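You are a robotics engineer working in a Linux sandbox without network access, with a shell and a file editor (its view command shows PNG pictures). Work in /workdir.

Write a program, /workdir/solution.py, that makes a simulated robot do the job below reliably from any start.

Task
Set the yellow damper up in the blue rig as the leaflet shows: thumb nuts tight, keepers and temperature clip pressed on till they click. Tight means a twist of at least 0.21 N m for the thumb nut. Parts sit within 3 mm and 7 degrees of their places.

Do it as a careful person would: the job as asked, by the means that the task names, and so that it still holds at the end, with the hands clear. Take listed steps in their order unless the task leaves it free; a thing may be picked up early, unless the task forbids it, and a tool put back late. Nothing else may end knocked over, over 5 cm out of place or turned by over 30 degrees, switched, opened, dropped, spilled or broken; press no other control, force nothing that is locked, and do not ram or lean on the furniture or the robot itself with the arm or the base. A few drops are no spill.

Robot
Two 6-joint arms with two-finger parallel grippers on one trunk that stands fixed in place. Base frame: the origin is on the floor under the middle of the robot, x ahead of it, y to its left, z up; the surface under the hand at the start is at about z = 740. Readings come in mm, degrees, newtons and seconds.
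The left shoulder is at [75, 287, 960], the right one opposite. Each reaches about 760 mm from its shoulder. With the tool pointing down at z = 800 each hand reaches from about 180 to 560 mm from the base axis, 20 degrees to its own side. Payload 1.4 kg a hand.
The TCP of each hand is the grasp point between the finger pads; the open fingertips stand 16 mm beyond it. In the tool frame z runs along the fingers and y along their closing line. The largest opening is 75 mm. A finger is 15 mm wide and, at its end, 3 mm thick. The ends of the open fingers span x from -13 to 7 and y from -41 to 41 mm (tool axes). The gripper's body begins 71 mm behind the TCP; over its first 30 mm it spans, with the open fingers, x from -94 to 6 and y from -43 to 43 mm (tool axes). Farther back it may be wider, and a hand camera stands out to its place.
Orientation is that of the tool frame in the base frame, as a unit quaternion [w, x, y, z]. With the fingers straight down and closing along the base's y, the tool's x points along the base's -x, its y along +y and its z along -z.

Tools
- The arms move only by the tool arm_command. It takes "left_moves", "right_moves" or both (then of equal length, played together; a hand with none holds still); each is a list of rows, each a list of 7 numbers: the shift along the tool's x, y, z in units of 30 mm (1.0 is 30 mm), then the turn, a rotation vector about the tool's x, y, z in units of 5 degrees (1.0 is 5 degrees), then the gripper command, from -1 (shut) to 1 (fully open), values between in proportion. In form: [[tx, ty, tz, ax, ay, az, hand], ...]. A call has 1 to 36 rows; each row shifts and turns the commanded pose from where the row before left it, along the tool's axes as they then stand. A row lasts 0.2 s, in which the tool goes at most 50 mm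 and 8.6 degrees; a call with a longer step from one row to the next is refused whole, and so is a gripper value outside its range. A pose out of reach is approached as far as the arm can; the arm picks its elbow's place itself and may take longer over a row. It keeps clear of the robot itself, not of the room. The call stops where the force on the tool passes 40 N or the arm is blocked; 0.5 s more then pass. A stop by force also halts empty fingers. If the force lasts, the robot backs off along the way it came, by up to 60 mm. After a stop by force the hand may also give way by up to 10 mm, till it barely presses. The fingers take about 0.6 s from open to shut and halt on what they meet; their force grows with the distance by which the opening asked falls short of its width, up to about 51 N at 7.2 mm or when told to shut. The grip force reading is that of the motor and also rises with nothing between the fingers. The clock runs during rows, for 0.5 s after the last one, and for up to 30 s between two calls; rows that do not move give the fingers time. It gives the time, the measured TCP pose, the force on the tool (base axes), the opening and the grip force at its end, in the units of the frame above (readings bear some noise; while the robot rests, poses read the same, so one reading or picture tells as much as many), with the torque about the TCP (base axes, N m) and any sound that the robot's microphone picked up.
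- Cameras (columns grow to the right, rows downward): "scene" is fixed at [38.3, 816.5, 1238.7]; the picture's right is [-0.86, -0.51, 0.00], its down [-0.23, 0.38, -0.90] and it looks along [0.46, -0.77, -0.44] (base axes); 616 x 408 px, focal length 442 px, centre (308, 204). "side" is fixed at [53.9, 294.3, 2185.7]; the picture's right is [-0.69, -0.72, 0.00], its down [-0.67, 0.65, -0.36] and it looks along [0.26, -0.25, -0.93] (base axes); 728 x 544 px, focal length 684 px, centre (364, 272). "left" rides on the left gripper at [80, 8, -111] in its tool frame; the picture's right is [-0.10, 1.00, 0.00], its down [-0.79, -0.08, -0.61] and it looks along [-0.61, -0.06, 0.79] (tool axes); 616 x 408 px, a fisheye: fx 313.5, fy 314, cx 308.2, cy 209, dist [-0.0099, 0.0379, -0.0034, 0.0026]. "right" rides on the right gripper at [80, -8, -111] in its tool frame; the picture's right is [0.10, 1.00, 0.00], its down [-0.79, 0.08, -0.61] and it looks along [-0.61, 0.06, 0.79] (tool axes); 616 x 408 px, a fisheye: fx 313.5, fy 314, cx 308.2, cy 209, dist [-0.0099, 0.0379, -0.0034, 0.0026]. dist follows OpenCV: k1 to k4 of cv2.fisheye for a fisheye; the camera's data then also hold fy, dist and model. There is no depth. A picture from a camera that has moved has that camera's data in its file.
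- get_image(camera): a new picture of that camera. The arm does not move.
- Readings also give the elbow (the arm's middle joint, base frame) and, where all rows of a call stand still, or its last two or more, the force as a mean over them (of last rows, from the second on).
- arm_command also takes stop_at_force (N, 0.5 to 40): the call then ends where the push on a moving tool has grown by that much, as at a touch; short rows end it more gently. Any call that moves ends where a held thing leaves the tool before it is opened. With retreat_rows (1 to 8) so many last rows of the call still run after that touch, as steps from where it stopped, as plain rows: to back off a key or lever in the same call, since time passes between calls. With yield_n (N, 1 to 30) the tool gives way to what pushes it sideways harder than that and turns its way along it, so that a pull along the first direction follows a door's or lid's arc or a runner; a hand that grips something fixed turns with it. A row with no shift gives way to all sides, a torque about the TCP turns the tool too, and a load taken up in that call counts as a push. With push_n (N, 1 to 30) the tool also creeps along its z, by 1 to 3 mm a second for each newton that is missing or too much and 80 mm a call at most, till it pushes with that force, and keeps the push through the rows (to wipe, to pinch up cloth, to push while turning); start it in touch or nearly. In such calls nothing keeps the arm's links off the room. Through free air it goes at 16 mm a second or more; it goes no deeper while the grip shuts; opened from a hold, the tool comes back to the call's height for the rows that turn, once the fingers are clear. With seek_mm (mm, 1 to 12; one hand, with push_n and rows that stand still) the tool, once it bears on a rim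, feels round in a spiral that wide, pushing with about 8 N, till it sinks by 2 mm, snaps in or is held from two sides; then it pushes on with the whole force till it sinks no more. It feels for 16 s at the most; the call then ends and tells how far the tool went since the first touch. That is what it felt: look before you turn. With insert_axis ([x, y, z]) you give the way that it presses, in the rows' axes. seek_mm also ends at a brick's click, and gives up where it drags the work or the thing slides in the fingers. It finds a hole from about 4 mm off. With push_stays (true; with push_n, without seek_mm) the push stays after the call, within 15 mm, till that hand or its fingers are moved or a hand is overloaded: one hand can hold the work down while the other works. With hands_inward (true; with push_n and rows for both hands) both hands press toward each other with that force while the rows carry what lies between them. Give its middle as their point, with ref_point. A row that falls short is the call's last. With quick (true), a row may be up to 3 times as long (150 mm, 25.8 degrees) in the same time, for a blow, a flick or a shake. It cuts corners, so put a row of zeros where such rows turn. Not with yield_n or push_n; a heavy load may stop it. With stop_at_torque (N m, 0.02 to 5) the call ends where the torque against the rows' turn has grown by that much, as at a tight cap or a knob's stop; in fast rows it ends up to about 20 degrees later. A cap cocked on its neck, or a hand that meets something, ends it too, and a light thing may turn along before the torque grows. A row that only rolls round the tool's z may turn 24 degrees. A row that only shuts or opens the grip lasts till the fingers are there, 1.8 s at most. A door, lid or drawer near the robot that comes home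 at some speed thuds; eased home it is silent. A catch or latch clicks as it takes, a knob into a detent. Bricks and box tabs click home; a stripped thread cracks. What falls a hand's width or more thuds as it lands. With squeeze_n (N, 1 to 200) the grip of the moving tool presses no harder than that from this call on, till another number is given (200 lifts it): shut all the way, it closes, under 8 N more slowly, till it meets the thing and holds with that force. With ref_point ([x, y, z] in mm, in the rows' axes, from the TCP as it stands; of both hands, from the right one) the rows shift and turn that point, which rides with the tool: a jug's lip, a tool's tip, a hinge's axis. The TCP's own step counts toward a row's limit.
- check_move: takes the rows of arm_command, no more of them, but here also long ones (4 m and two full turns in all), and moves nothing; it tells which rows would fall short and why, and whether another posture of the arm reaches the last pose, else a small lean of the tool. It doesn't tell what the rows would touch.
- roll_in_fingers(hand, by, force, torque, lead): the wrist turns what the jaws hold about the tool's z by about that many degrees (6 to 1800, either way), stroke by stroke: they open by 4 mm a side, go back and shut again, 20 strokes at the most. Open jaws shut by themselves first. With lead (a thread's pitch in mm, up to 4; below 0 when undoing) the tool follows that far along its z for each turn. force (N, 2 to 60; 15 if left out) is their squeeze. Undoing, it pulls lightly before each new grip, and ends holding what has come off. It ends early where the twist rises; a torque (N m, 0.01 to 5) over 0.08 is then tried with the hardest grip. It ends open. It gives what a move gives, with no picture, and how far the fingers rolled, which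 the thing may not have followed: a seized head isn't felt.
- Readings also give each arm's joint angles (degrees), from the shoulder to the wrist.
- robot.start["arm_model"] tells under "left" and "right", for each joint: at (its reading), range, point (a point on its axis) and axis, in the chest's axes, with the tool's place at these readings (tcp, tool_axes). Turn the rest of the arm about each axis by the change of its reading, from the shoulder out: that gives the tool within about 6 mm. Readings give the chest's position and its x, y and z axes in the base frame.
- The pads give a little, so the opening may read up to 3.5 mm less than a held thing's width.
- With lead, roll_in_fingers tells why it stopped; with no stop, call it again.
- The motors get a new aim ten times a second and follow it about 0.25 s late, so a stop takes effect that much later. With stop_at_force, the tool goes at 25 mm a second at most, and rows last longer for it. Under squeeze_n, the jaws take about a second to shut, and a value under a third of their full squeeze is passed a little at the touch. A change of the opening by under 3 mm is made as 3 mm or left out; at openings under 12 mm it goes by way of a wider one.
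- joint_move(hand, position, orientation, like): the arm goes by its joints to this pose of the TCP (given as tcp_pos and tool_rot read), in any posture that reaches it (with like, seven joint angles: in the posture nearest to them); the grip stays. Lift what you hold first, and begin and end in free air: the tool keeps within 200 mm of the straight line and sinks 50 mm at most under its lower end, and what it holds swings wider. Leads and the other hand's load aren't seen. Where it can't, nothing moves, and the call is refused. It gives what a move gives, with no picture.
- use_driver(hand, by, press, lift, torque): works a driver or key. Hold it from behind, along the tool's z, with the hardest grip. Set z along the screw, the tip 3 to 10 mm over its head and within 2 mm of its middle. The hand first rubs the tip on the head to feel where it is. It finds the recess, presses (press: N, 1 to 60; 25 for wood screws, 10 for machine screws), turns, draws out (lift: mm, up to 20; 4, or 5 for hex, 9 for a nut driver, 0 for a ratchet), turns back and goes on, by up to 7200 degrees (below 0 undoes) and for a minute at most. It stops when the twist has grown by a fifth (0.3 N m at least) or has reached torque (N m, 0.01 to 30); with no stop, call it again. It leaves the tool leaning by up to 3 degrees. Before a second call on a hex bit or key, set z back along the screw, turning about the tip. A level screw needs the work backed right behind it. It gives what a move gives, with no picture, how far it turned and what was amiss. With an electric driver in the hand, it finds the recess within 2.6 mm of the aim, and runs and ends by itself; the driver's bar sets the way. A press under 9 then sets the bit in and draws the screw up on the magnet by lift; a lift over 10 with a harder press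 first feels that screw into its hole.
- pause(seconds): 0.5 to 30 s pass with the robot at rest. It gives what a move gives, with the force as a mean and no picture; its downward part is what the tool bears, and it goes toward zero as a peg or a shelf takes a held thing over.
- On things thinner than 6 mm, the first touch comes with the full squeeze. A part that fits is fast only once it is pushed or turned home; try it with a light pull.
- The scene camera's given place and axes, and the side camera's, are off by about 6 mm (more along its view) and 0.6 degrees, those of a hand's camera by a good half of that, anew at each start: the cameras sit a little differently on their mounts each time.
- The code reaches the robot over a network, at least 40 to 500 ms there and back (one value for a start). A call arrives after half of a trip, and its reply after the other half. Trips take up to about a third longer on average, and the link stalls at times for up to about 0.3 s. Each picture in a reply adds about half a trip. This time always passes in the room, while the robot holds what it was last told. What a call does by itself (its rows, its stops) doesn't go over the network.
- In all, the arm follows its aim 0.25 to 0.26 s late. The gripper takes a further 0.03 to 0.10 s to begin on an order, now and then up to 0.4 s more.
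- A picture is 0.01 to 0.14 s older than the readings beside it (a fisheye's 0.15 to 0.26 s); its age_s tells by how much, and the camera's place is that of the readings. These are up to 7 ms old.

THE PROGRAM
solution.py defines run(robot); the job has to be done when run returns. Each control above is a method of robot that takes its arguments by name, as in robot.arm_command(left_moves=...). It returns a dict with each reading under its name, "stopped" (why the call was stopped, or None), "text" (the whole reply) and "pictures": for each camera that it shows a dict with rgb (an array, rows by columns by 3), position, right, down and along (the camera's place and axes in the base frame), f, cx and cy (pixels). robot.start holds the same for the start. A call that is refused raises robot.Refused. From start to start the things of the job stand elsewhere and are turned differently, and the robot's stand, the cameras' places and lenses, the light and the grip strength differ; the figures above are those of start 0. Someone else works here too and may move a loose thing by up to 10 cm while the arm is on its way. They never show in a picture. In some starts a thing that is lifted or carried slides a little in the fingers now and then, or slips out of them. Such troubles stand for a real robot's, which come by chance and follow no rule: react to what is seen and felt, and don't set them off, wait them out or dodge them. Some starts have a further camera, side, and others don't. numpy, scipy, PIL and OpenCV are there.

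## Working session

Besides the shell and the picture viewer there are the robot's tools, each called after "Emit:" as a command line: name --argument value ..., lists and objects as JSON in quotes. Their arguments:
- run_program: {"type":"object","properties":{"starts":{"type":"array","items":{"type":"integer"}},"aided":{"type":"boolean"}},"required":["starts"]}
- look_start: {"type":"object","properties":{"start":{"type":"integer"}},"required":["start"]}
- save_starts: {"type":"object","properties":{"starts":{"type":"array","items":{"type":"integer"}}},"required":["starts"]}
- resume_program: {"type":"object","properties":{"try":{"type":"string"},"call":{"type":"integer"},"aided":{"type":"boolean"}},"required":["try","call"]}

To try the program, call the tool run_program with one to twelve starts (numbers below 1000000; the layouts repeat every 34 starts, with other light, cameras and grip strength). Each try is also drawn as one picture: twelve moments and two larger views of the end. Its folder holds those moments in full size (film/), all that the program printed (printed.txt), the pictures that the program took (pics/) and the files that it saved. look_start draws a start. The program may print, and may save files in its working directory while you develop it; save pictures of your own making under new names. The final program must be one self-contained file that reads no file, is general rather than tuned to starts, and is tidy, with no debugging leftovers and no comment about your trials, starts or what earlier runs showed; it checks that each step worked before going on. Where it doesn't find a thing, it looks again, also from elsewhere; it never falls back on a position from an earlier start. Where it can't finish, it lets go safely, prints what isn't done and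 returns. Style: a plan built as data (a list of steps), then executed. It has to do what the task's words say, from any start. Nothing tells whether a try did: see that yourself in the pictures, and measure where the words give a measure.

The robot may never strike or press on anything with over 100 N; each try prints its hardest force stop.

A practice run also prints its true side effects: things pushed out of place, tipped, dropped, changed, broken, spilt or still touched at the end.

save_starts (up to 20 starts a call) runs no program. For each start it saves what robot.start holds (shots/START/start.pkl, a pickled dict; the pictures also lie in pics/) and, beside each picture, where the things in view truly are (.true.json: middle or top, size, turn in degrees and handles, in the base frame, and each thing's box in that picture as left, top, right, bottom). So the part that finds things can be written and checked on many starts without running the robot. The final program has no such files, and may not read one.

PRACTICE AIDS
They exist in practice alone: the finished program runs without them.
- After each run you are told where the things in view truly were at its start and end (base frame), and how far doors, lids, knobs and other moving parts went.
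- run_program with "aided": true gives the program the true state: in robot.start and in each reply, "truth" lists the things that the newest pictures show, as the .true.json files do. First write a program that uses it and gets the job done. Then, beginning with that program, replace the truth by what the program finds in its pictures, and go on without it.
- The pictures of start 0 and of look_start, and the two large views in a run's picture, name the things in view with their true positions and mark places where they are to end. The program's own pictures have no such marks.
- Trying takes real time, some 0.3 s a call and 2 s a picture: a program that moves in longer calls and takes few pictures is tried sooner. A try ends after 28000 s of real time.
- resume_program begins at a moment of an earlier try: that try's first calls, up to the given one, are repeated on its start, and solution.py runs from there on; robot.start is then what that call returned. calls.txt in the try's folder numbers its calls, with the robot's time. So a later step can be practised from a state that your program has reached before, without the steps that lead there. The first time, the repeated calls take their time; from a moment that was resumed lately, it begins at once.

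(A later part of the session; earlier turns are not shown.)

```bash
cd /workdir; cat src/i_plan.py src/d_parts.py
```

```text
# ---------------------------------------------------------------- planning grasps and routes

FINGER_END = np.array([-1.0, 0.0, 9.5])  # the middle of the fingers' ends
GAP = 5.0                                # between an open finger and its part
FIELD = np.array([[-420, 420], [-760, 760]])
REGRASP_COST = 12.0


class Terrain:
    """How high things stand over each square millimetre of the table."""

    def __init__(self, bodies):
        self.heights = np.zeros(np.ptp(FIELD, axis=1), np.float32)
        for shape, pose in bodies:
            points = apply(pose, skin_of(shape, 2.5 if shape in (LEAFLET.shape, PEDESTAL) else 0.9))
            np.maximum.at(self.heights, self.index(points), points[:, 2])
        self.grown = {}

    def index(self, points):
        return tuple(np.clip(points[..., axis] - low + 0.5, 0, high - low - 1).astype(np.int32)
                     for axis, (low, high) in enumerate(FIELD))

    def within(self, radius):
        """The greatest height within a radius of each cell."""
        if radius not in self.grown:
            span = np.arange(-int(radius), int(radius) + 1)
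            disc = np.hypot(span, span[:, None]) <= radius if radius < 15 else np.ones((len(span),) * 2)
            self.grown[radius] = cv2.dilate(self.heights, disc.astype(np.uint8))
        return self.grown[radius]

    def headroom(self, points, radius):
        """How far sets of points (..., n, 3) are above everything within a radius."""
        return (points[..., 2] - self.within(radius)[self.index(points)]).min(-1)

    def free_spots(self, room, count):
        """Places spread over the near part of the table that have that much room about them."""
        spots = cells([(-240, 60), (-440, 441)], 0.0, 20).reshape(-1, 3)
        rooms = cv2.distanceTransform((self.heights < 1).astype(np.uint8), cv2.DIST_L2, 5)[self.index(spots)]
        merits, chosen = np.where(rooms > room, np.minimum(rooms, room + 30) - np.abs(spots[:, 1]) / 8, -np.inf), []
        while len(chosen) < count and np.isfinite(merits.max()):
            chosen.append(spots[merits.argmax()])
            merits[norm(spots - chosen[-1]) < 75] = -np.inf
        return chosen


def arm_room(hand, joints, terrain):
    """How far the wrist and forearm stay from everything on the table."""
    elbow, cuff, wrist = np.moveaxis(apply(hand.base, skeleton(hand.side, joints + hand.offsets)[1][..., 2:5, :]), -2, 0)
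    spine = np.stack([wrist, cuff, 0.7 * cuff + 0.3 * elbow, 0.4 * cuff + 0.6 * elbow], -2)
    return terrain.headroom(spine, 50) - 50


def finger_points(widths, gap=GAP):
    """Points (..., n, 3) that bound the fingers between shut on these widths and open."""
    half = np.asarray(widths)[..., None, None] / 2 * Y
    finger = np.concatenate([INNER_FACE + half, OUTER_FACE + half + gap * Y], -2)
    return np.concatenate([finger, finger * (1, -1, 1)], -2)


def carried(poses, points):
    return points @ np.swapaxes(poses[..., :3, :3], -1, -2) + poses[..., None, :3, 3]


class Grasps:
    def __init__(self, kind, poses, widths, costs):
        copies = np.array([flat(0, 0, 0, yaw) for yaw in np.arange(0, 360, 360 / kind.symmetry)])
        self.poses = copies[:, None] @ np.array(poses)  # of the tool in the part's frame: (copies, grasps, 4, 4)
        self.widths, self.costs = np.array(widths), np.array(costs)


@functools.cache
def grasps_of(kind, tumbled):
    poses, widths, costs = [], [], []
    for (point, axis, width, cost), swing in itertools.product(kind.holds + kind.rescues * tumbled, np.arange(0, 360, 5)):
        along = turn(axis, swing) @ np.cross(axis, np.cross(axis, Y if abs(axis[2]) > 0.9 else Z))
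        along /= norm(along)
        pose = frame(point, np.c_[np.cross(axis, along), axis, along]) @ frame(-FINGER_END)
        if tumbled or min(rest[2, :3] @ along for rest in kind.rests) < -0.35:
            hand = np.vstack([finger_points(width + 2 * GAP, 0), HOUSING])
            if kind.shape.distance(apply(pose, hand)).min() > 3:
                poses.append(pose), widths.append(width), costs.append(cost)
    return Grasps(kind, poses, widths, costs)


def grasp_costs(hand, grasps, pose, terrain, lift=15, push=0):
    """What each grasp costs on a part at a pose: infinite where the hand can't get there and lift it.
    push: the newtons with which the part has to be pressed down."""
    tools = pose @ grasps.poses
    costs = np.full(tools.shape[:2], np.inf)
    chosen = np.nonzero((tools[..., 2, 2] < -0.36) & (np.abs(tools[..., 2, 1]) < 0.45))
    tools = tools[chosen]
    joints = hand.joints_for(tools)
    room = np.minimum(slack(joints), slack(hand.joints_for(tools + (frame(lift * Z) - frame()))) + 3)
    room = np.minimum(room, trunk_gap(forward(hand.side, joints)) / 2 - 1)
    keep = room > 3
    keep[keep] = (terrain.headroom(carried(tools[keep], HOUSING), 6) > 3) & (arm_room(hand, joints[keep], terrain) > 5)
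    tools, joints, room, chosen = tools[keep], joints[keep], room[keep], tuple(index[keep] for index in chosen)
    fingers = carried(tools.astype(np.float32), finger_points(grasps.widths[chosen[1]]).astype(np.float32))
    pitch = np.degrees(np.arcsin(tools[:, 2, 0]))
    cost = 40 / (room - 1) + ((pitch + 12) / 25) ** 2 + (joints[:, 5] / 100) ** 2 + np.maximum(12.5 - joints[:, 2] / 4, 0) ** 2
    origins = np.linalg.inv(grasps.poses[chosen])[:, :3, 3]
    cost += 2 * (push * np.abs(leads_to_press(hand.side, joints + hand.offsets, origins)).max(-1) / MOST_LEAD) ** 3
    housings = carried(tools, HOUSING)
    cost += 20 * (terrain.headroom(housings, 11) < 3) + 3 * (terrain.headroom(housings, 18) < 8)
    for radius, penalty in ((0, np.inf), (1.5, 6), (3, 3), (5, 1.5), (8, 0.5)):
        cost += np.where(terrain.headroom(fingers, radius) > 1.2, 0, penalty)
    costs[chosen] = cost
    return costs


def strokes(costs):
    """For the costs (..., copies, grasps) on a nut: the cost and the degrees of the best clockwise stroke from each."""
    worst = np.maximum.accumulate([np.roll(costs, count, -2) for count in range(9)])[1:]
    totals = np.moveaxis(worst, 0, -1) + 24 / np.arange(1, 9)
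    return totals.min(-1) - 3, (totals.argmin(-1) + 1) * 360 / ROUND


@dataclass
class Transfer:
    hand: Hand
    grasp: np.ndarray   # the tool's pose in the part's frame
    width: float
    target: np.ndarray  # the part's pose when it is let go
    final: bool
    stroke: float       # how far the hand can turn it there
    cost: float


def resting_places(thing, terrain, spots):
    """Poses in which a thing can be set down on the table, at these spots or at free ones."""
    skin = skin_of(thing.kind.shape, 4.0)
    spots = [spot * (1, 1, 0) for spot in spots] + terrain.free_spots(min(thing.kind.shape.reach, 25) + 10, 8)
    for spot, rest in itertools.product(spots, thing.rests):
        for yaw in np.arange(0, thing.kind.period(rest), 15):
            pose = flat(*spot, yaw) @ rest
            points = apply(pose, skin)
            if terrain.within(8)[terrain.index(points)].max() < 1 and points[:, 0].min() > TOP[0, 0] + 15:
                yield pose


def goal_costs(hand, grasps, step, terrain):
    """What each grasp costs where the step ends, and how far it can turn the part there."""
    costs = grasp_costs(hand, grasps, shifted(step.goal, step.drop * Z), terrain,
                        step.entry - step.seat[2] - step.drop + 8, 30 * (step.finish == "click"))
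    return strokes(costs) if step.finish == "screw" else (costs, np.zeros_like(costs))


def spins(thing):
    """The poses that are all the same for a thing, but offer different grasps."""
    return [thing.pose @ flat(0, 0, 0, yaw) for yaw in ((0, 5, 10) if thing.kind.symmetry == ROUND else (0,))]


def plan_transfer(hands, thing, step, terrain, shunned=(), aside=False):
    """The first move of the cheapest way to bring a thing to its goal, by way of the table if need be.
    shunned: (hand, tool pose) of grasps that have failed. aside: it has to go to a free place first."""
    grasps = grasps_of(thing.kind, thing.tumbled)

    def costs_at(pose):
        return np.array([grasp_costs(hand, grasps, pose, terrain) for hand in hands])

    thing.pose = min(spins(thing), key=lambda pose: (costs_at(pose) + grasps.costs).min())
    start = costs_at(thing.pose)
    for hand, tool in shunned:
        alike = np.einsum("sgij,ij->sg", (thing.pose @ grasps.poses)[..., :3, :3], tool[:3, :3]) > 2.9
        start[hands.index(hand)] += 4 * alike
    last_costs, stroke_angles = np.swapaxes([goal_costs(hand, grasps, step, terrain) for hand in hands], 0, 1)
    targets, ends, onward = [step.goal], [last_costs], np.zeros(1)
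    if aside or (start.min(1) + last_costs.min(1) + grasps.costs).min() > REGRASP_COST + 6 and not step.carries(thing):
        targets += resting_places(thing, terrain, [] if aside else [thing.pose[:3, 3]])
        ends += map(costs_at, targets[1:])
        best = np.array([end.min(1) for end in ends])
        onward = np.r_[0, np.full(len(targets) - 1, np.inf)]
        for _ in range(3):
            by_grasp = (best + onward[:, None, None]).min(0) + grasps.costs
            onward[1:] = REGRASP_COST + (best[1:] + by_grasp).min((1, 2), initial=np.inf)
    onward[0] = np.inf if aside else 0
    totals = np.array([end.min(1) for end in ends]) + onward[:, None, None] + start.min(1) + grasps.costs
    target, hand, grasp = np.unravel_index(totals.argmin(), totals.shape)
    if not np.isfinite(totals.min()):
        return None
    copies = [costs[hand, :, grasp].argmin() for costs in (start, ends[target])]
    first, last = grasps.poses[copies, grasp]
    return Transfer(hands[hand], first, grasps.widths[grasp], targets[target] @ last @ inverse(first), target == 0,
                    stroke_angles[hand, copies[1], grasp], totals.min())


def pick_cost(hands, thing, terrain):
    """What the easiest grasp on a thing costs."""
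    grasps = grasps_of(thing.kind, thing.tumbled)
    return min((grasp_costs(hand, grasps, pose, terrain) + grasps.costs).min() for hand in hands for pose in spins(thing))


def approach(thing, transfer):
    """The line along which a hand backs off from a grasp, and how far it has to go to clear the thing."""
    tool = thing.pose @ transfer.grasp
    line = (Z - tool[:3, 2]) / norm(Z - tool[:3, 2])
    fingers = apply(tool, finger_points(transfer.width + 2 * GAP, 0))
    return line, max([14] + [far + 2 for far in range(12, 70, 2) if thing.distance(fingers + far * line).min() < 6])


def route(hand, end, points, terrain):
    """Joint angles that take the hand from where it is to a pose, lifting points (tool frame) over everything."""
    blend = np.r_[np.zeros(4), np.linspace(0, 1, 25), np.ones(4)]
    start, goal = hand.joints_for(hand.pose), hand.joints_for(end)
    poses = hand.pose_at(start + blend[:, None] * (goal - start))
    ramps = np.clip(np.minimum(np.arange(len(blend)), np.arange(len(blend))[::-1]) / 4, 0, 1)
    for _ in range(3):
        poses[:, 0, 3] += ramps * np.maximum(14 - trunk_gap(forward(hand.side, hand.joints_for(poses))), 0)
    rooms = np.minimum(terrain.headroom(carried(poses, points), 22), arm_room(hand, hand.joints_for(poses), terrain))
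    lifts = np.maximum(18 - rooms, 0)
    poses[:, 2, 3] += ramps * np.max(lifts - 400 * np.abs(blend - blend[:, None]), 1)
    path = np.clip(hand.joints_for(hand.within_reach(poses)), LOWEST + 3, HIGHEST - 3)
    return paced(hand.side, [hand.joints, *path[1:-1], goal])


def viewpoints(hand, point, terrain, distance=170.0):
    """Tool poses from which the hand's camera has a point in the clear part of its picture."""
    sight = hand.mount[:3, :3] @ turn(X, 17) @ Z
    tools = np.array([frame(point, pointing(heading(hand.side, apply(inverse(hand.base), point)) + yaw, pitch))
                      for yaw in range(-105, 106, 15) for pitch in range(-30, 51, 10)])
    tools = tools @ frame(-hand.mount[:3, 3] - distance * sight)
    joints = hand.joints_for(tools)
    clear = terrain.headroom(carried(tools, np.vstack([finger_points(FULL_OPENING, 0), HOUSING])), 22) > 12
    clear &= (arm_room(hand, joints, terrain) > 15) & (joints[:, 2] > BENT + 6)
    eyes = (tools @ hand.mount)[:, :3, 3]
    lines = point + np.linspace(0.25, 1, 40)[:, None] * (eyes[:, None] - point)
    return tools[clear & (terrain.headroom(lines, 3) > 0) & (slack(joints) > 5) & (trunk_gap(forward(hand.side, joints)) > 12)]


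# ---------------------------------------------------------------- the parts (z = 0 at the bottom)

def ring(radius, bore, height, bevel, foot=0.6):
    shape = Shape(1.2).cylinder((0, 0), radius, (foot, height - 0.1), "foot sides")
    return shape.circle((0, 0, height), radius - bevel).circle((0, 0, height), bore)


def block(xs, ys, height, holes, pin_top):
    """A block with dowel holes and an upright pin at the origin."""
    shape = Shape(1.5).box(xs, ys, (0.2, height), "top foot sides")
    for hole in holes:
        shape.circle((*hole, height), 4.2)
    return shape.cylinder((0, 0), 4.9, (height, pin_top - 0.2), "sides").circle((0, 0, pin_top), 3.8)


def bush_shape():
    return ring(14.2, 5.1, 27.2, 0.35, 20).cylinder((0, 0), 10.35, (2, 20), "foot sides").circle((0, 0, 0), 5.1)


def nut_shape():
    return ring(14.8, 5.5, 15.6, 0.4, 6).cylinder((0, 0), 10, (0, 6), "").circle((0, 0, 0), 5.5)


def keeper_shape():
    shape = Shape(1.0).cylinder((0, 0), 7.8, (0.5, 13), "foot sides").cylinder((0, 0), 5.9, (13, 14.7), "top")
    return shape.circle((0, 0, 0), 3.2)


def damper_shape():
    shape = Shape(1.5)
    for y in (-125, 125):
        shape.cylinder((0, y), 16.8, (8.6, 27.2), "top foot sides").circle((0, y, 28), 11.8)
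    shape.spacing = 2.5
    shape.cylinder((0, 18), 18, (-16.7, 104.9), "top foot sides", 1).cylinder((0, 18), 5.3, (-108, -16.7), "sides", 1)
    return shape.circle((0, 54.6, 18), 18, 1).circle((0, 75.7, 18), 18, 1)


def sensor_shape():
    shape = Shape(1.2)
    for y in (-100, 100):
        shape.cylinder((0, y), 7.3, (5, 11.3), "top").circle((0, y, 11.3), 3.9)
    shape.spacing = 2.0
    shape.box((-8, 8), (-23, 85), (1.7, 14.2), "top foot sides").rectangle((-4.7, 4.7), (-0.2, 60.2), 15.9)
    return shape.cylinder((0, 8), 2.5, (-93, -23), "", 1)


def clip_shape():
    shape = Shape(1.5).box((-22.7, 22.7), (-9.6, 9.6), (26.2, 30.5), "top foot sides")
    for xs in ((-22.7, -19), (19, 22.7)):
        shape.box(xs, (-9.6, 9.6), (0.5, 26.2), "foot sides")
    shape.box((-11.8, 11.8), (-9.6, 9.6), (31, 46), "sides").rectangle((-11.6, 11.6), (-8.2, 8.2), 47.5)
    return shape.circle((-5, 0, 48.3), 1.9).circle((5, 0, 48.3), 1.9)


def stand_shape():
    shape = Shape(2.0).box((-25, 25), (-55, 55), (0.5, 6), "top")
    for y in (-30, 30):
        shape.cylinder((0, y), 8, (6, 19), "").cylinder((0, y), 3.5, (19, 26), "")
    return shape


def leaflet_shape():
    """The leaflet, which leans back from its foot at x = 0."""
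    shape, lean = Shape(4.0), 0.554
    for z in range(0, 280, 20):
        shape.box((lean * z, lean * z + 40), (-210, 210), (z, z + 20), "")
    return shape.path([(100 * lean, -210, 100), (0, -210, 2), (0, 210, 2), (100 * lean, 210, 100)])


def holds(points, axes, width, cost=0.0):
    """Ways to pinch a part: where the fingers' ends meet it, and along which axis. Later points cost more."""
    return [(np.array(point, float), axis, width, cost + 0.25 * rank) for rank, point in enumerate(points) for axis in axes]


def round_holds(ys, z, rises, width, cost=0.0):
    """Ways to pinch a round bar that lies along y at a height z, also with the hand rolled about it."""
    return [hold for roll in range(-24, 25, 8) for hold in holds(
        [(0, y, z) + rise * turn(Y, roll) @ Z for y in ys for rise in rises],
        [turn(Y, roll) @ axis for axis in ACROSS], width, cost + abs(roll) / 8)]


def up(x, y, heights):
    return [(x, y, z) for z in heights]


def toppled(height, lying, lean=90):
    """The poses of a round part upside down and on its side. lying: the height of its origin there."""
    return frame(height * Z, turn(X, 180)), frame((0, height / 2, lying), turn(X, lean))


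ACROSS, LENGTHWISE = (X, -X), (Y, -Y)
ALL_ROUND = [turn(Z, yaw) @ X for yaw in range(0, 360, 15)]
UPRIGHT = frame()
ROUND = 24


@dataclass(eq=False)
class Kind:
    name: str
    shape: Shape
    colours: tuple             # its colours, as the pictures are sorted into them
    level: float               # the height at which its outline is sought
    symmetry: int = 1          # how many times it repeats in a turn about its z
    holds: list = field(default_factory=list)
    rests: tuple = (UPRIGHT,)  # the poses in which it can lie on the table
    lookalikes: tuple = ()     # the moves about its middle after which its outline is about the same
    plainly: float = 0.35      # the share of its edges that pictures confirm at the least
    weight: float = 0.0        # N, where it matters
    eyes: tuple = ((0, 0, 0),)  # where it goes on pins, if they are far apart
    tumbles: tuple = ()        # further poses in which it can lie after a fall
    rescues: list = field(default_factory=list)  # further holds by which to stand it up again

    def period(self, rest):
        """After how many degrees about the upright it lies the same again."""
        return 360 / self.symmetry if abs(rest[2, 2]) > 0.9 else 360


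LEAFLET = Kind("leaflet", leaflet_shape(), ("grey", "teal", "blue"), 2,
               lookalikes=[flat(0, y, 0) for y in (-50, -25, 25, 50)])
STAND = Kind("washer stand", stand_shape(), ("grey",), 2, 2)
LOAD_CELL = Kind("load cell", block((-18, 18), (-18, 80), 20, [(0, 41), (0, 67)], 71), ("grey", "purple"), 18, 1,
                 holds([(0, y, 14) for y in (32, 42, 22)], ACROSS, 36) + holds(up(0, 0, (36, 46)), ALL_ROUND, 9.6, 2),
                 lookalikes=[flat(0, 0, 0, 180)], weight=2.3)
CROSSHEAD = Kind("crosshead", block((-28, 28), (-42, 17), 20, [(-17, -28), (17, -28)], 71), ("red",), 9, 1,
                 holds([(0, y, 14) for y in (-12, -4)], ACROSS, 56) + holds([(0, -12.5, 14)], LENGTHWISE, 59)
                 + holds(up(0, 0, (36, 46)), ALL_ROUND, 9.6, 1),
                 lookalikes=[flat(0, 0, 0, yaw) for yaw in (90, 180, 270)], weight=1.9)
SPACER = Kind("spacer", ring(14.65, 5.1, 12, 0.6), ("teal",), 8, ROUND, holds(up(0, 0, (9.5, 11, 12.5, 14)), [X], 29))
DAMPER = Kind("damper", damper_shape(), ("yellow", "green", "grey"), 18, 1,
              round_holds((25, 35, 45, 55), 18, (-3, 1), 36), weight=6.3, eyes=((0, 125, 0), (0, -125, 0)))
BUSH = Kind("bush", bush_shape(), ("red",), 18, ROUND, holds(up(0, 0, (24, 26, 28, 30)), [X], 29),
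            tumbles=toppled(27.2, 9.7, 78), rescues=holds(up(0, 0, (6, 2)), [X], 21))
WASHER = Kind("washer", ring(15.7, 5.6, 3.1, 0), ("grey",), 2, ROUND, holds(up(0, 0, (3, 4.5, 6)), [X], 32), plainly=0.17)
NUT = Kind("thumb nut", nut_shape(), ("yellow",), 8, ROUND, holds(up(0, 0, (10, 11.5, 13, 14.5)), [X], 30), plainly=0.3,
           tumbles=toppled(15.6, 14.8), rescues=holds(up(0, 0, (5, 3.5)), [X], 30))
SENSOR = Kind("sensor", sensor_shape(), ("purple", "grey"), 8, 1,
              holds([(0, y, z) for y in (20, 5, 35, 50) for z in (10, 13)], ACROSS, 16)
              + round_holds((-42, -52), 8, (2.5, 4.5), 5, 10), eyes=((0, 100, 0), (0, -100, 0)))
KEEPER = Kind("keeper", keeper_shape(), ("grey",), 8, ROUND, holds(up(0, 0, (9.5, 11, 12.5, 14)), [X], 16),
              tumbles=toppled(14.7, 7.8), rescues=holds([(0, y, z) for z in (2, 12.5) for y in (-4.5, 4.5)], [X], 16))
CLIP = Kind("temperature clip", clip_shape(), ("green",), 8, 2,
            holds([(0, y, z) for z in (41, 44) for y in (0, 4)], ACROSS, 24) + holds(up(0, 0, (38, 41)), [Y], 20, 5)
            + holds([(0, y, 24) for y in (2, 4.5)], ACROSS, 45.4, 1) + holds([(0, y, 36.6) for y in (2, 4.5)], (Z, -Z), 21.5, 2),
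            (frame((0, 25, 9.8), turn(X, 90)), UPRIGHT))
SADDLE = Kind("saddle", block((-46, 46), (-13, 13), 11.7, [(-34, 0), (34, 0)], 45), ("grey",), 8, 2,
              holds(up(0, 0, (9.5, 11, 12.5)), [Y], 26) + holds(up(0, 0, (25, 30)), ALL_ROUND[:12], 9.6, 1))
WEIGHT = Kind("weight", ring(24.8, 5.4, 13.2, 0), ("grey",), 8, ROUND, holds(up(0, 0, (9.5, 11, 12.5, 14)), [X], 50),
              weight=1.7)


@dataclass(eq=False)
class Thing:
    kind: Kind
    pose: np.ndarray

    @property
    def body(self):
        return self.kind.shape, self.pose

    @property
    def eyes(self):
        return apply(self.pose, self.kind.eyes)

    @property
    def middle(self):
        return apply(self.pose, self.kind.shape.middle)

    @property
    def tumbled(self):
        return bool(self.kind.tumbles and tilt_of(self.pose) > 45)

    @property
    def rests(self):
        return self.kind.rests + self.kind.tumbles * self.tumbled

    @property
    def spin(self):
        """The degrees about the upright that move its ends by 1 mm; 0 if no turn changes it."""
        return 60 / self.kind.shape.reach * (self.kind.period(self.pose) > 360 / ROUND)

    def distance(self, points):
        return self.kind.shape.distance(apply(inverse(self.pose), points))

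    def overlaps(self, other):
        return other.distance(apply(self.pose, self.kind.shape.points)).min() < -2 or self.apart(other.pose) < 12

    def apart(self, pose):
        """How far its middle is from where it would be at that pose."""
        return norm(self.middle - apply(pose, self.kind.shape.middle))
```

```bash
cd /workdir; cat src/f_hand.py src/e_view.py; cat dev.py bm.py
```

```text
# ---------------------------------------------------------------- one hand

STIFFNESS = np.radians([80, 80, 80, 10, 10, 10])         # N m for a degree by which a joint trails its command
FRICTION = np.array([0.38, 0.5, 0.5, 0.7, 0.74, 0.64])   # how far each joint trails when it bears nothing
RUBBING = np.array([0, 0.08, 0.08, 0, 0, 0])             # and how much farther for each N m
PLAY = np.array([0.16, 0.07, 0.04, 0.07, 0.08, 0.07])    # how far each link trails its motor
JERK = np.array([[0.05, 0.2, 0.35, 0.12, 0.08, 0.08],    # how far each joint may miss a step onward
                 [0.08, 0.3, 0.45, 0.22, 0.12, 0.12]])   # and a step back
SUBSETS = np.array(list(itertools.product((0, 1), repeat=6)))[1:]
SHOULDER = np.eye(6)[1]
MOST_ROWS = 36
MOST_LEAD = 9.0  # a joint that trails its command by more for long counts as blocked


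class Setback(Exception):
    """A move didn't come off; the step may be tried again."""


class Hand:
    """An arm with its gripper and camera. Poses are true ones, as far as they are calibrated;
    joint angles are as the motors read them."""

    def __init__(self, robot, name):
        self.robot, self.name, self.side = robot, name, SIDES[name]
        self.base, self.offsets, self.sag = frame(), np.zeros(6), np.zeros(6)
        self.links, self.wood, self.heard = None, None, ""
        self.take_readings(robot.start)
        self.mount = inverse(forward(self.side, self.joints)) @ given_camera_pose(robot.start["pictures"][name])
        self.aim, self.aim_is_known, self.drag = self.joints, False, np.zeros(6)
        self.load, self.touching = np.zeros(6), False
        self.opening = FULL_OPENING

    def take_readings(self, reply):
        joints = np.delete(reply[self.name + "_joint angles"], 2)
        miss = reply[self.name + "_tcp_pos"] - forward(self.side, joints)[:3, 3]
        self.joints = joints + np.linalg.pinv(jacobian(self.side, joints, np.zeros(3))[:3]) @ miss
        self.links = np.clip(self.joints if self.links is None else self.links, self.joints - PLAY, self.joints + PLAY)
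        self.force = np.array(reply[self.name + "_ft_force"], float)
        self.torque = np.array(reply[self.name + "_wrist_torque"], float)
        self.width = reply[self.name + "_grip_width"]
        self.heard += str(reply.get("heard", ""))

    def pose_at(self, links):
        return self.base @ forward(self.side, links + self.offsets + self.sag * gravity_torques(self.side, links))

    def joints_for(self, poses):
        joints = backward(self.side, inverse(self.base) @ poses) - self.offsets
        return joints - self.sag * gravity_torques(self.side, joints)

    def within_reach(self, poses):
        """The poses, drawn toward the shoulder where the elbow would be too straight."""
        inward = (apply(self.base, shoulder(self.side)) - poses[..., :3, 3]) * (1, 1, 0)
        poses = poses.copy()
        for _ in range(50):
            poses[..., :3, 3] += inward / 300 * (self.joints_for(poses)[..., 2:3] < BENT)
        return poses

    @property
    def pose(self):
        return self.pose_at(self.links)

    def friction(self, joints):
        return FRICTION + RUBBING * np.abs(gravity_torques(self.side, joints))

    def look(self):
        self.take_readings(self.robot.pause(seconds=0.5))
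        view = View(self.robot.get_image(camera=self.name)["pictures"][self.name], self.pose @ self.mount)
        view.hand, view.links = self, self.links
        self.hide_fingers(view)
        return view

    def hide_fingers(self, view):
        view.free[4:-4, 4:-4] = 1
        for piece in finger_pieces(self.width):
            view.blank_out(apply(view.pose @ inverse(self.mount), piece), 2)

    def fix_aim(self, anew=False):
        """Gives an absolute command, so that the relative rows start from a known one."""
        if anew or not self.aim_is_known:
            pose = forward(self.side, self.aim)
            x, y, z, w = Rotation.from_matrix(pose[:3, :3]).as_quat()
            with contextlib.suppress(self.robot.Refused):
                reply = self.robot.joint_move(hand=self.name, position=pose[:3, 3].tolist(), orientation=[w, x, y, z],
                                              like=np.insert(self.aim, 2, 0).tolist())
                self.take_readings(reply)
                self.aim_is_known = True
                if reply["stopped"]:
                    self.lose_aim()
                    raise Setback(reply["stopped"])

    def lose_aim(self):
        self.aim, self.aim_is_known, self.drag = self.joints, False, np.zeros(6)

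    def command(self, aims, hold=0, may_stop=False, **options):
        """Plays commanded joint angles, one set a row. Returns why it stopped early, or None."""
        poses, rows = forward(self.side, np.vstack([self.aim, *aims] + [aims[-1]] * hold)), []
        for start, end in zip(poses, poses[1:]):
            step = difference(inverse(start) @ end, frame())
            count = int(max(norm(step[:3]) / 48, norm(step[3:]) / 8.3)) + 1
            for done in range(count):
                shift = turn(step[3:], -done / count) @ step[:3]
                rows.append(np.r_[shift / count / 30, step[3:] / count / 5, 2 * self.opening / FULL_OPENING - 1].tolist())
        for first in range(0, len(rows), MOST_ROWS):
            reply = self.robot.arm_command(**{self.name + "_moves": rows[first:first + MOST_ROWS]}, **options)
            self.take_readings(reply)
            if reply["stopped"]:
                self.lose_aim()
                if may_stop:
                    return reply["stopped"]
                raise Setback(reply["stopped"])
        self.aim = aims[-1]
        return None

    def follow(self, path, hold=0, touching=False, lead=0, **options):
        """Moves through joint angles, one set a row, leading each joint by its friction and load.
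        touching: the hand may end up bearing on something. lead: what it takes to press on that."""
        if not self.touching:
            self.load = np.clip(self.aim - self.joints - self.drag * self.friction(self.joints), -6, 6)
        self.touching, aims = touching, []
        for previous, joints in zip([self.joints, *path], path):
            self.drag = np.clip(self.drag + 8 * (joints - previous), -1, 1)
            aims.append(joints + self.load + self.drag * self.friction(joints))
        return self.command(np.clip(np.array(aims) + lead, LOWEST + 1, HIGHEST - 1), hold, **options)

    def leads_to_bear(self, path, weight, point):
        """How the leads have to change along a path for a weight (N) that hangs at a point of the tool."""
        leads = weight * leads_to_press(self.side, np.vstack([self.joints, path]) + self.offsets, point)
        return leads[0] - leads[1:]

    def swing(self, joints, hold=0):
        """Goes to joint angles, all joints in step."""
        return self.follow(paced(self.side, [self.joints, joints]), hold)

    def slide(self, pose, stride=4.0, hold=0, **options):
        """Goes straight to a pose, stride mm a row."""
        start = self.pose
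        step = difference(pose, start)
        count = int(max(norm(step[:3]), 2 * norm(step[3:])) / stride) + 1
        path = self.joints_for(np.array([nudged(start, step * done / count) for done in range(count + 1)]))
        return self.follow(path[1:] + self.joints - path[0], hold, **options)

    def wheel(self, tool, centre, first, last, stride=7.5, hold=1, **options):
        """Goes from one angle to another of a tool pose that turns about the upright through a centre."""
        angles = np.linspace(first, last, int(abs(last - first) / stride) + 2)[1:]
        path = self.joints_for(np.array([nudged(tool, np.r_[np.zeros(5), angle], centre) for angle in angles]))
        return self.follow(path, hold, **options)

    def set_grip(self, opening, hold=0, **options):
        self.opening = opening
        return self.command([self.aim], hold, **options)

    def finest_step(self, miss, slopes):
        """The change of the joints that is likeliest to undo a miss."""
        chosen = slopes * SUBSETS[:, None]
        steps = np.linalg.solve(np.swapaxes(chosen, 1, 2) @ chosen + np.eye(6), (miss @ chosen)[..., None])[..., 0]
        jerks = np.where(steps * self.drag > 0, *JERK) * SUBSETS
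        step = steps[np.argmin(norm(miss - steps @ slopes.T) ** 2 + jerks ** 2 @ (slopes ** 2).sum(0) / 2)]
        return np.where(np.abs(step) > 0.02, step, 0)

    def home_in(self, pose, point, tolerance, tries=10):
        """Creeps till a point of the tool is where it is at pose. tolerance: along and about the three axes."""
        weights, band, stuck = 1 / np.array(tolerance), 2 * (self.friction(self.joints) + PLAY), np.zeros(6)
        start, wander = self.aim - self.joints, max(9 - self.joints[2] / 5, 0)  # a straight elbow wanders
        for _ in range(tries):
            if np.any(np.abs(self.aim - self.joints - start) > band + 3.5 + wander):
                raise Setback("something is in the hand's way")
            miss = weights * difference(pose @ frame(point), self.pose @ frame(point))
            if np.abs(miss).max() < 1:
                return
            step = self.finest_step(miss, weights[:, None] * jacobian(self.side, self.joints, point))
            way, before = np.sign(step), self.links
            take_up = band * np.where(way * self.drag > 0, 0.06 * stuck, 0.4 * (1 + np.abs(self.drag)))
            self.drag = np.where(way, way, self.drag)
            self.command(np.linspace(self.aim, self.aim + step + way * take_up, 4)[1:], 2)
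            stuck = np.where(way, way * (self.links - before) < np.abs(step) / 4, stuck)

    def dip_line(self, point):
        """How a point of the tool moves for each mm that the shoulder lowers it, and the degrees that takes."""
        slope = self.base[:3, :3] @ jacobian(self.side, self.joints, point)[:3, 1]
        return slope / -slope[2], 1 / -slope[2]

    def dip(self, point, z):
        """Lowers a point of the tool toward the height z by the shoulder alone, since the elbow moves in
        jerks. It presses with a few newtons on what it meets. Returns the height reached."""
        def height():
            return apply(self.pose, point)[2]

        step = SHOULDER * self.dip_line(point)[1]
        self.follow(self.joints + np.linspace(0, height() - z, 5)[1:, None] * step, 2, touching=True)
        if height() > z + 2:
            self.command([self.aim + min(height() - z, 6) * step], 2)
        return height()

    def push(self, joints, force, point):
        """At these joint angles, presses down for a second with a point of the tool."""
        lead = force * leads_to_press(self.side, joints + self.offsets, point)
        lasting = lead * min(1, MOST_LEAD / np.abs(lead).max())
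        self.fix_aim()
        self.touching = True
        self.command(joints + np.array([lasting] * 3 + [lead] * 3 + [lasting, lead / force]), may_stop=True)

    def relax(self, hold=1):
        """Commands the joints to where they are, so that the hand neither bears nor presses."""
        self.fix_aim()
        self.load, self.drag, self.touching = np.zeros(6), np.zeros(6), True
        self.command(np.linspace(self.aim, self.joints, 3)[1:], hold)


def leads_to_press(side, joints, point):
    """By how much the command has to lead joint angles (..., 6) for each newton that a point presses down with."""
    poses, points, axes = skeleton(side, joints)
    tip = (poses[..., :3, :3] @ point[..., None])[..., 0] + poses[..., :3, 3]
    return -np.cross(axes, tip[..., None, :] - points)[..., 2] / 1000 / STIFFNESS


def paced(side, corners, stride=28.0, twist=5.0):
    """Joint angles along a line of corners, evenly spaced for the tool, slower at both ends."""
    path = np.vstack([np.linspace(start, end, 4, endpoint=False) for start, end in zip(corners, corners[1:])] + [corners[-1]])
    poses = forward(side, path)
    steps = np.array([difference(*pair) for pair in zip(poses[1:], poses)])
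    rows = np.r_[0, np.cumsum(np.maximum(norm(steps[:, :3]) / stride, norm(steps[:, 3:]) / twist) + 1e-9)]
    pace = np.r_[0.3, 0.7, np.ones(max(int(np.ceil(rows[-1])) - 1, 0)), 0.7, 0.3]
    return np.stack([np.interp(np.cumsum(pace) / pace.sum() * rows[-1], rows, joint) for joint in path.T], -1)


# ---------------------------------------------------------------- pictures and edge fitting

TONES = np.array([[0.25, 1, 0.5], [0.5, -1, 0.5], [0.25, 0, -1]], np.float32)  # light, red, yellow


def given_camera_pose(picture):
    axes = np.array([picture["right"], picture["down"], picture["along"]], float).T
    return frame(picture["position"], Rotation.from_matrix(axes).as_matrix())


def sample(image, pixels, how=cv2.INTER_LINEAR):
    return cv2.remap(image, pixels.astype(np.float32), None, how)


class View:
    """A picture of a hand camera; pose is the camera's (x right, y down, z along)."""

    def __init__(self, picture, pose):
        self.pose = pose
        self.rgb = np.ascontiguousarray(picture["rgb"], np.uint8)
        self.focal = np.array([picture["f"], picture.get("fy", picture["f"])])
        self.centre = np.array([picture["cx"], picture["cy"]])
        self.lens = np.r_[np.asarray(picture["dist"], float)[::-1], 1.0]
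        self.free = np.zeros(self.rgb.shape[:2], np.uint8)
        self.free[4:-4, 4:-4] = 1
        self.hand = self.links = self.labels = None

    def project(self, points):
        local = (points - self.pose[:3, 3]) @ self.pose[:3, :3]
        radius = np.maximum(norm(local[..., :2]), 1e-9)
        angle = np.arctan2(radius, local[..., 2])
        bent = angle * np.polyval(self.lens, np.minimum(angle, 1.5) ** 2)
        return self.centre + self.focal * local[..., :2] * (bent / radius)[..., None]

    def rays(self, pixels):
        """The pixels' directions in the camera's axes."""
        offset = (np.asarray(pixels, float) - self.centre) / self.focal
        bent = np.maximum(norm(offset), 1e-9)
        angle = bent
        for _ in range(8):
            angle = bent / np.polyval(self.lens, angle ** 2)
        return np.concatenate([offset * (np.sin(angle) / bent)[..., None], np.cos(angle)[..., None]], -1)

    def blank_out(self, points, margin):
        """Marks what the points' hull covers as not showing the scene."""
        hull = cv2.convexHull(self.project(points).round().astype(np.int32))
        cv2.fillPoly(self.free, [hull], 0)
        cv2.polylines(self.free, [hull], True, 0, 2 * margin + 1)

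    def sees(self, points):
        return sample(self.free, self.project(points)[None], cv2.INTER_NEAREST)[0] > 0

    def hidden(self, points, bodies, grow):
        """Which of the points lie behind any of bodies = [(shape, pose)], grown by a margin."""
        hidden = np.zeros(len(points), bool)
        for shape, pose in bodies:
            back = inverse(pose)
            hidden[~hidden] = shape.hides(apply(back, self.pose[:3, 3]), apply(back, points[~hidden]), grow)
        return hidden

    def unhidden(self, points, bodies):
        """Those of the points that are in the picture and not behind the bodies."""
        points = points[self.sees(points)]
        return points[~self.hidden(points, bodies, -0.25)]

    def visible_edges(self, bodies, others=(), behind=None):
        """Edge points and tangents of bodies that nothing hides. behind: only those that this body would hide."""
        eye = self.pose[:3, 3]
        found = [(shape.edges(apply(inverse(pose), eye)), pose) for shape, pose in bodies]
        points = np.vstack([apply(pose, edge[0]) for edge, pose in found])
        tangents = np.vstack([edge[1] @ pose[:3, :3].T for edge, pose in found])
        keep = self.sees(points)
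        if behind:
            keep[keep] = self.hidden(points[keep], [behind], -1.2)
        for group, grow in ((bodies, -0.25), (others, 1.5)):
            keep[keep] = ~self.hidden(points[keep], group, grow)
        return points[keep], tangents[keep]

    def edge_profiles(self, points, tangents, reach):
        """For each edge point: its normal's gradient by the point's place, and the contrast
        at half-pixel steps along that normal."""
        pixels = self.project(points)
        slopes = np.stack([(self.project(points + 0.1 * axis) - pixels) / 0.1 for axis in np.eye(3)], -1)
        along = np.einsum("nij,nj->ni", slopes, tangents)
        along /= np.maximum(norm(along), 1e-9)[:, None]
        normals = along[:, ::-1] * (1, -1)
        steps = np.arange(-2 * reach - 4, 2 * reach + 5) / 2
        places = pixels[:, None] + steps[:, None] * normals[:, None]
        tones = sum(sample(self.rgb, places + side * along[:, None], cv2.INTER_CUBIC) @ TONES
                    for side in (-1.0, 0.0, 1.0)) / 3
        contrast = norm(tones[:, 3:] + tones[:, 2:-1] - tones[:, 1:-2] - tones[:, :-3]) / 2
        contrast = (contrast[:, 1:] + contrast[:, :-1]) / (2 * tones[..., 0].mean(1, keepdims=True) + 60)
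        contrast *= sample(self.free, places[:, 2:-2], cv2.INTER_NEAREST)
        return np.einsum("ni,nij->nj", normals, slopes), contrast


def on_level(eye, rays, z):
    """Where rays from eye meet the level z."""
    return eye + rays * ((z - eye[..., 2]) / np.minimum(rays[..., 2], -1e-3))[..., None]


def nearest_edges(contrast, expected, width):
    """For each profile the offset (pixels) of the likeliest edge about expected, and its strength."""
    left, middle, right = contrast[:, :-2], contrast[:, 1:-1], contrast[:, 2:]
    peaks = (middle > left) & (middle >= right) & (left > 0) & (right > 0)
    steps = (np.arange(middle.shape[1]) - middle.shape[1] // 2) / 2
    offsets = steps + (right - left) / np.maximum(2 * middle - left - right, 1e-6) / 4
    strength = peaks * middle ** 2 / (middle ** 2 + 0.12 ** 2)
    score = strength * np.sqrt(middle) * np.exp(-0.5 * ((steps - expected[:, None]) / width) ** 2)
    best = np.arange(len(score)), score.argmax(1)
    return np.where(peaks[best], offsets[best], 0), strength[best]


def covariance(deviations, pose=frame()):
    """The covariance of a six-part step, from its standard deviations along and about a pose's axes."""
    axes = np.kron(np.eye(2), pose[:3, :3])
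    return axes * np.maximum(deviations, 1e-3) ** 2 @ axes.T


@dataclass
class Fit:
    step: np.ndarray         # how the bodies have to be nudged
    information: np.ndarray  # inverse covariance of that step, from the pictures alone
    support: float           # share of the visible edges that the pictures confirm
    count: int               # number of visible edge points


def fit_edges(views, bodies, about, spread, others=(), reaches=(8, 4, 2, 2), behind=None):
    """Moves bodies = [(shape, pose)] as one, about a point, until their edges lie on those in
    the views. spread: standard deviations (or the covariance) of the six-part step."""
    prior = np.linalg.inv(spread if np.ndim(spread) == 2 else covariance(spread))
    step, fit = np.zeros(6), Fit(np.zeros(6), np.zeros((6, 6)), 0.0, 0)
    for reach in reaches:
        moved = [(shape, nudged(pose, step, about)) for shape, pose in bodies]
        rows, contrasts = [], []
        for view in views:
            points, tangents = view.visible_edges(moved, others, behind)
            if len(points):
                gradient, contrast = view.edge_profiles(points, tangents, reach)
                rows.append(np.c_[gradient, np.radians(np.cross(points - about - step[:3], gradient))])
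                contrasts.append(contrast)
        if sum(map(len, rows)) < 8:
            return Fit(step, np.zeros((6, 6)), 0.0, 0)
        rows, contrast, change = np.vstack(rows), np.vstack(contrasts), np.zeros(6)
        for width in np.geomspace(reach, max(reach / 3, 0.8), 4):
            offsets, strength = nearest_edges(contrast, rows @ change, width)
            for _ in range(2):
                miss = offsets - rows @ change
                weights = strength / (1 + (miss / width) ** 2) ** 2
                information = (rows.T * weights) @ rows / max(width, 1.5) ** 2
                pull = (rows.T * weights) @ offsets / max(width, 1.5) ** 2
                change = np.linalg.solve(information + prior, pull - prior @ step)
        step = difference(nudged(nudged(frame(about), step), change), frame(about))
        support = np.mean(strength / (1 + (offsets - rows @ change) ** 4))
        fit = Fit(step, information, float(support), len(rows))
    return fit


import sys;sys.path.insert(0,'/workdir')
import sol
from sol import *
import pickle,time,os,re
np.set_printoptions(suppress=True,precision=2,linewidth=200)
KINDS={k.name:k for k in vars(sol).values() if isinstance(k,Kind)}
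TRUE={'load cell':'load cell','crosshead':'crosshead block','damper':'test damper','spacer':'eye spacer','bush':'eye bush','washer':'eye washer','weight':'load weight','sensor':'stroke sensor','saddle':'load saddle','thumb nut':'thumb nut','keeper':'sensor keeper'}
class Spy:
    def __init__(s,robot,n=0): s.r=robot;s.n=n;s.start=robot.start;s.Refused=robot.Refused;s.truth=None;s.t=robot.start.get('time_s',0);s.f=open('calls.log','a')
    def __getattr__(s,k):
        def call(**kw):
            r=getattr(s.r,k)(**kw);s.n+=1;s.truth=r.get('truth',s.truth);s.t=r.get('time_s',s.t)
            h='left' if 'left_moves' in kw or kw.get('hand')=='left' else 'right'
            if k!='get_image':
                t=r['text'];ex=[l for l in t.split('\n') if not re.match(r'(left|right)[_ ]|time_s|chest',l)]
                s.f.write('%d %s %.1f %s %s F%s T%s w%s %s %s\n'%(s.n,k,s.t,h,r.get(h+'_tcp_pos'),r.get(h+'_ft_force'),r.get(h+'_wrist_torque'),r.get(h+'_grip_width'),{a:(len(b) if 'moves' in a else b) for a,b in kw.items() if a not in('position','orientation','like','hand')},' | '.join(ex)[:600]));s.f.flush()
            return r
        return call
class G: spy=None;k=0;last=None;f=None;views=[]
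def say(*a):
    if G.f is None: G.f=open('log.txt','a')
    print('[%d %.0f]'%(G.spy.n,G.spy.t),*[('%.2f'%x if isinstance(x,float) else x) for x in a],file=G.f,flush=True)
def note(*a):
    if len(a)>1 and isinstance(a[1],View):
        v,bodies,fit=a[1:4]
        if G.last is None or G.last[0] is not v:
            G.k+=1;G.last=(v,cv2.resize(v.rgb[...,::-1].copy(),None,fx=2,fy=2,interpolation=cv2.INTER_CUBIC))
            os.makedirs('o',exist_ok=True)
        im=G.last[1];col=(255,0,255) if a[0]!='rig' else (0,255,0)
        for u in v.project(v.visible_edges(bodies)[0]): cv2.circle(im,tuple(((u+.5)*32-8).astype(int)),12,col,-1,cv2.LINE_AA,4)
        cv2.imwrite('o/%04d.jpg'%G.spy.n,im)
        names={id(k.shape):k.name for k in KINDS.values()}
        with open('views.pkl','ab') as f: pickle.dump(dict(n=G.spy.n,tag=a[0],png=cv2.imencode('.png',v.rgb)[1],free=cv2.imencode('.png',v.free)[1],pose=v.pose,focal=v.focal,centre=v.centre,lens=v.lens,tool=v.pose@inverse(v.hand.mount),hand=v.hand.name,wood=v.hand.wood,bodies=[(names.get(id(s),'rig'),p) for s,p in bodies],truth=G.spy.truth,support=fit.support),f)
        say(a[0],'step',fit.step,'sup',fit.support,'n',fit.count,*a[4:])
    else: say(*a)
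sol.note=note
def dump(b,name):
    hs=[{k:v for k,v in vars(h).items() if k!='robot'} for h in b.hands]
    pickle.dump((G.spy.n,hs,[[(t.kind.name,t.pose) for t in L] for L in (b.loose,b.placed)],b.working and b.working.name),open(name+'.pkl','wb'));say('checkpoint',name)
def restore(robot,path):
    n,hs,L,w=pickle.load(open(path,'rb'));G.spy=Spy(robot,n);b=Fitter.__new__(Fitter);b.hands=[]
    for d in hs:
        h=Hand.__new__(Hand);h.heard='';vars(h).update(d);h.robot=G.spy;b.hands.append(h)
    b.loose,b.placed=[[Thing(KINDS[k],p) for k,p in l] for l in L];b.working=next((h for h in b.hands if h.name==w),None)
    b.grip=b.doubtful=None;b.shunned=[];b.chance=np.random.default_rng(0)
    return b
def fresh(robot):
    G.spy=Spy(robot);return Fitter(G.spy)
def survey(b):
    views=b.survey();pickle.dump([dict(hand=v.hand.name,links=v.links,png=cv2.imencode('.png',v.rgb)[1]) for v in views]+[G.spy.start],open('sv.pkl','wb'));dump(b,'c0')
def go(b,first=None,last=18):
    first=len(b.placed) if first is None else first
    for i in range(first,last):
        t=time.process_time();ok=b.carry_out(STEPS[i]);say('STEP',i,'ok' if ok else 'FAILED','cpu',time.process_time()-t,tr(STEPS[i].kind))
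        if not ok: print('FAILED',i);break
        dump(b,'c%d'%(i+1))
    if last==18: b.stand_down(STEPS[i])
def tr(kind):
    return [(t['centre'],t['yaw'],t['tilt'],t['foot_top_z']) for t in G.spy.truth or [] if t['name']==TRUE.get(kind.name) or 'clip' in t['name'] and kind is CLIP]
_cmd=Hand.command
def _command(h,aims,hold=0,**o):
    a0,q0=h.aim.copy(),h.joints.copy();r=_cmd(h,aims,hold,**o)
    with open('moves.pkl','ab') as f: pickle.dump(dict(n=G.spy.n,hand=h.name,a0=a0,q0=q0,aims=np.array(aims),hold=hold,q1=h.joints.copy(),F=h.force,T=h.torque,w=h.width,touch=h.touching,stop=r,load=h.load.copy()),f)
    return r
Hand.command=_command
def peek(h,kind):
    os.makedirs('o',exist_ok=True);v=h.look();cv2.imwrite('o/%04d.jpg'%G.spy.n,cv2.resize(v.rgb[...,::-1].copy(),None,fx=2,fy=2,interpolation=cv2.INTER_CUBIC));return tr(kind)
import os,sys,glob,json
os.environ['OMP_NUM_THREADS']='1'
from dev import *
import dev
class R: start={};Refused=Exception
MID={'load cell':(0,31,35.5),'crosshead':(0,-12.5,35.5),'damper':(0,0,18),'spacer':(0,0,6),'bush':(0,0,13.5),'washer':(0,0,1.5),'weight':(0,0,7),'sensor':(0,0,8),'saddle':(0,0,22.5),'thumb nut':(0,0,8),'keeper':(0,0,7.5)}
sol.note=lambda *a:None
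def rest(path):
    cwd=os.getcwd();path=os.path.abspath(path);os.chdir('/tmp');b=restore(R,path);os.chdir(cwd);return b
def load(d):
    b=rest(d+'/c0.pkl');sv=pickle.load(open(d+'/sv.pkl','rb'));st=sv[-1];views=[]
    for r in sv[:-1]:
        h=next(h for h in b.hands if h.name==r['hand']);p=dict(st['pictures'][h.name]);p['rgb']=cv2.imdecode(r['png'],1)
        v=View(p,h.pose_at(r['links'])@h.mount);v.hand,v.links=h,r['links'];h.width=75;h.hide_fingers(v);views.append(v)
    return b,views
def truth(s):
    T={}
    for f in glob.glob(f'/workdir/shots/{s%34}/pics/*.true.json'):
        for t in json.load(open(f))['things']: T[(t['name'],tuple(t['centre']))]=t
    return list(T.values())
def start_of(d): return int(d.rstrip('/').split('start')[-1])
def origin(b):
    o=-np.mean([apply(h.base,shoulder(h.side))[:2]-shoulder(h.side)[:2] for h in b.hands],0)
    return np.round((o-(15,27.8))/50)*50+(15,27.8)
def errors(b,s):
    o=np.r_[origin(b),740];out=[]
    for t in truth(s):
        k=next(k for k,n in TRUE.items() if n==t['name']);c=[x for x in b.loose if x.kind.name==k]
        if not c: out.append((k,999,0));continue
        x=min(c,key=lambda x:norm(apply(x.pose,MID[k])+o-t['centre']))
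        out.append((k,norm((apply(x.pose,MID[k])+o-t['centre'])),wrap(yaw_of(x.pose)-t['yaw']-90,360/x.kind.symmetry)*(x.kind.symmetry<5)))
    return out
def mosaic(views,area=((-300,400),(-600,600)),z=5,cell=1.0):
    P=cells(np.array(area),z,cell);acc=np.zeros(P.shape);W=np.zeros(P.shape[:2])
    for v in views:
        px=v.project(P);t=v.pose[:3,3]-P;w=(300**2*t[...,2]/norm(t)**3)**6*sample(v.free,px,cv2.INTER_NEAREST)
        acc+=sample(v.rgb,px)*w[...,None];W+=w
    return (acc/(W[...,None]+1e-30)).astype(np.uint8)[...,::-1].copy()
def overlay(b,views,area=((-300,400),(-600,600)),cell=1.0):
    im=mosaic(views,area,5,cell)
    for t in b.loose+b.placed:
        for p in apply(t.pose,t.kind.shape.points[::2]):
            cv2.circle(im,(int((p[1]-area[1][0])/cell),int((p[0]-area[0][0])/cell)),0,(255,0,255))
    return im[::-1,::-1].copy()
def draw(v,bodies,k=2,col=(255,0,255),im=None):
    if im is None: im=cv2.resize(v.rgb[...,::-1].copy(),None,fx=k,fy=k,interpolation=cv2.INTER_CUBIC)
    for u in v.project(v.visible_edges(bodies)[0]): cv2.circle(im,tuple(((u+.5)*k*16-8).astype(int)),10,col,-1,cv2.LINE_AA,4)
    return im
def grid(ims,cols,out='/workdir/v/a.png'):
    ims=list(ims)
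    while len(ims)%cols: ims.append(ims[0]*0)
    cv2.imwrite(out,np.vstack([np.hstack(ims[i:i+cols]) for i in range(0,len(ims),cols)]))
def report(b,d):
    e=errors(b,start_of(d))
    print(d,origin(b),'missing',[k.name for k in b.missing()],'bad',[(k,round(x,1),round(y)) for k,x,y in e if x>2.5 or abs(y)>2],'leaflet',[(t.pose[:2,3].round(),round(yaw_of(t.pose))) for t in b.loose if t.kind is LEAFLET],flush=True)
if __name__=='__main__':
    for d in sorted(sum([glob.glob('runs/'+a) for a in sys.argv[2:]],[]),key=start_of):
        if sys.argv[1]=='saved': b=rest(d+'/c0.pkl')
        else: b,views=load(d);b.loose=[];b.take_stock(views,TOP)
        report(b,d)
```

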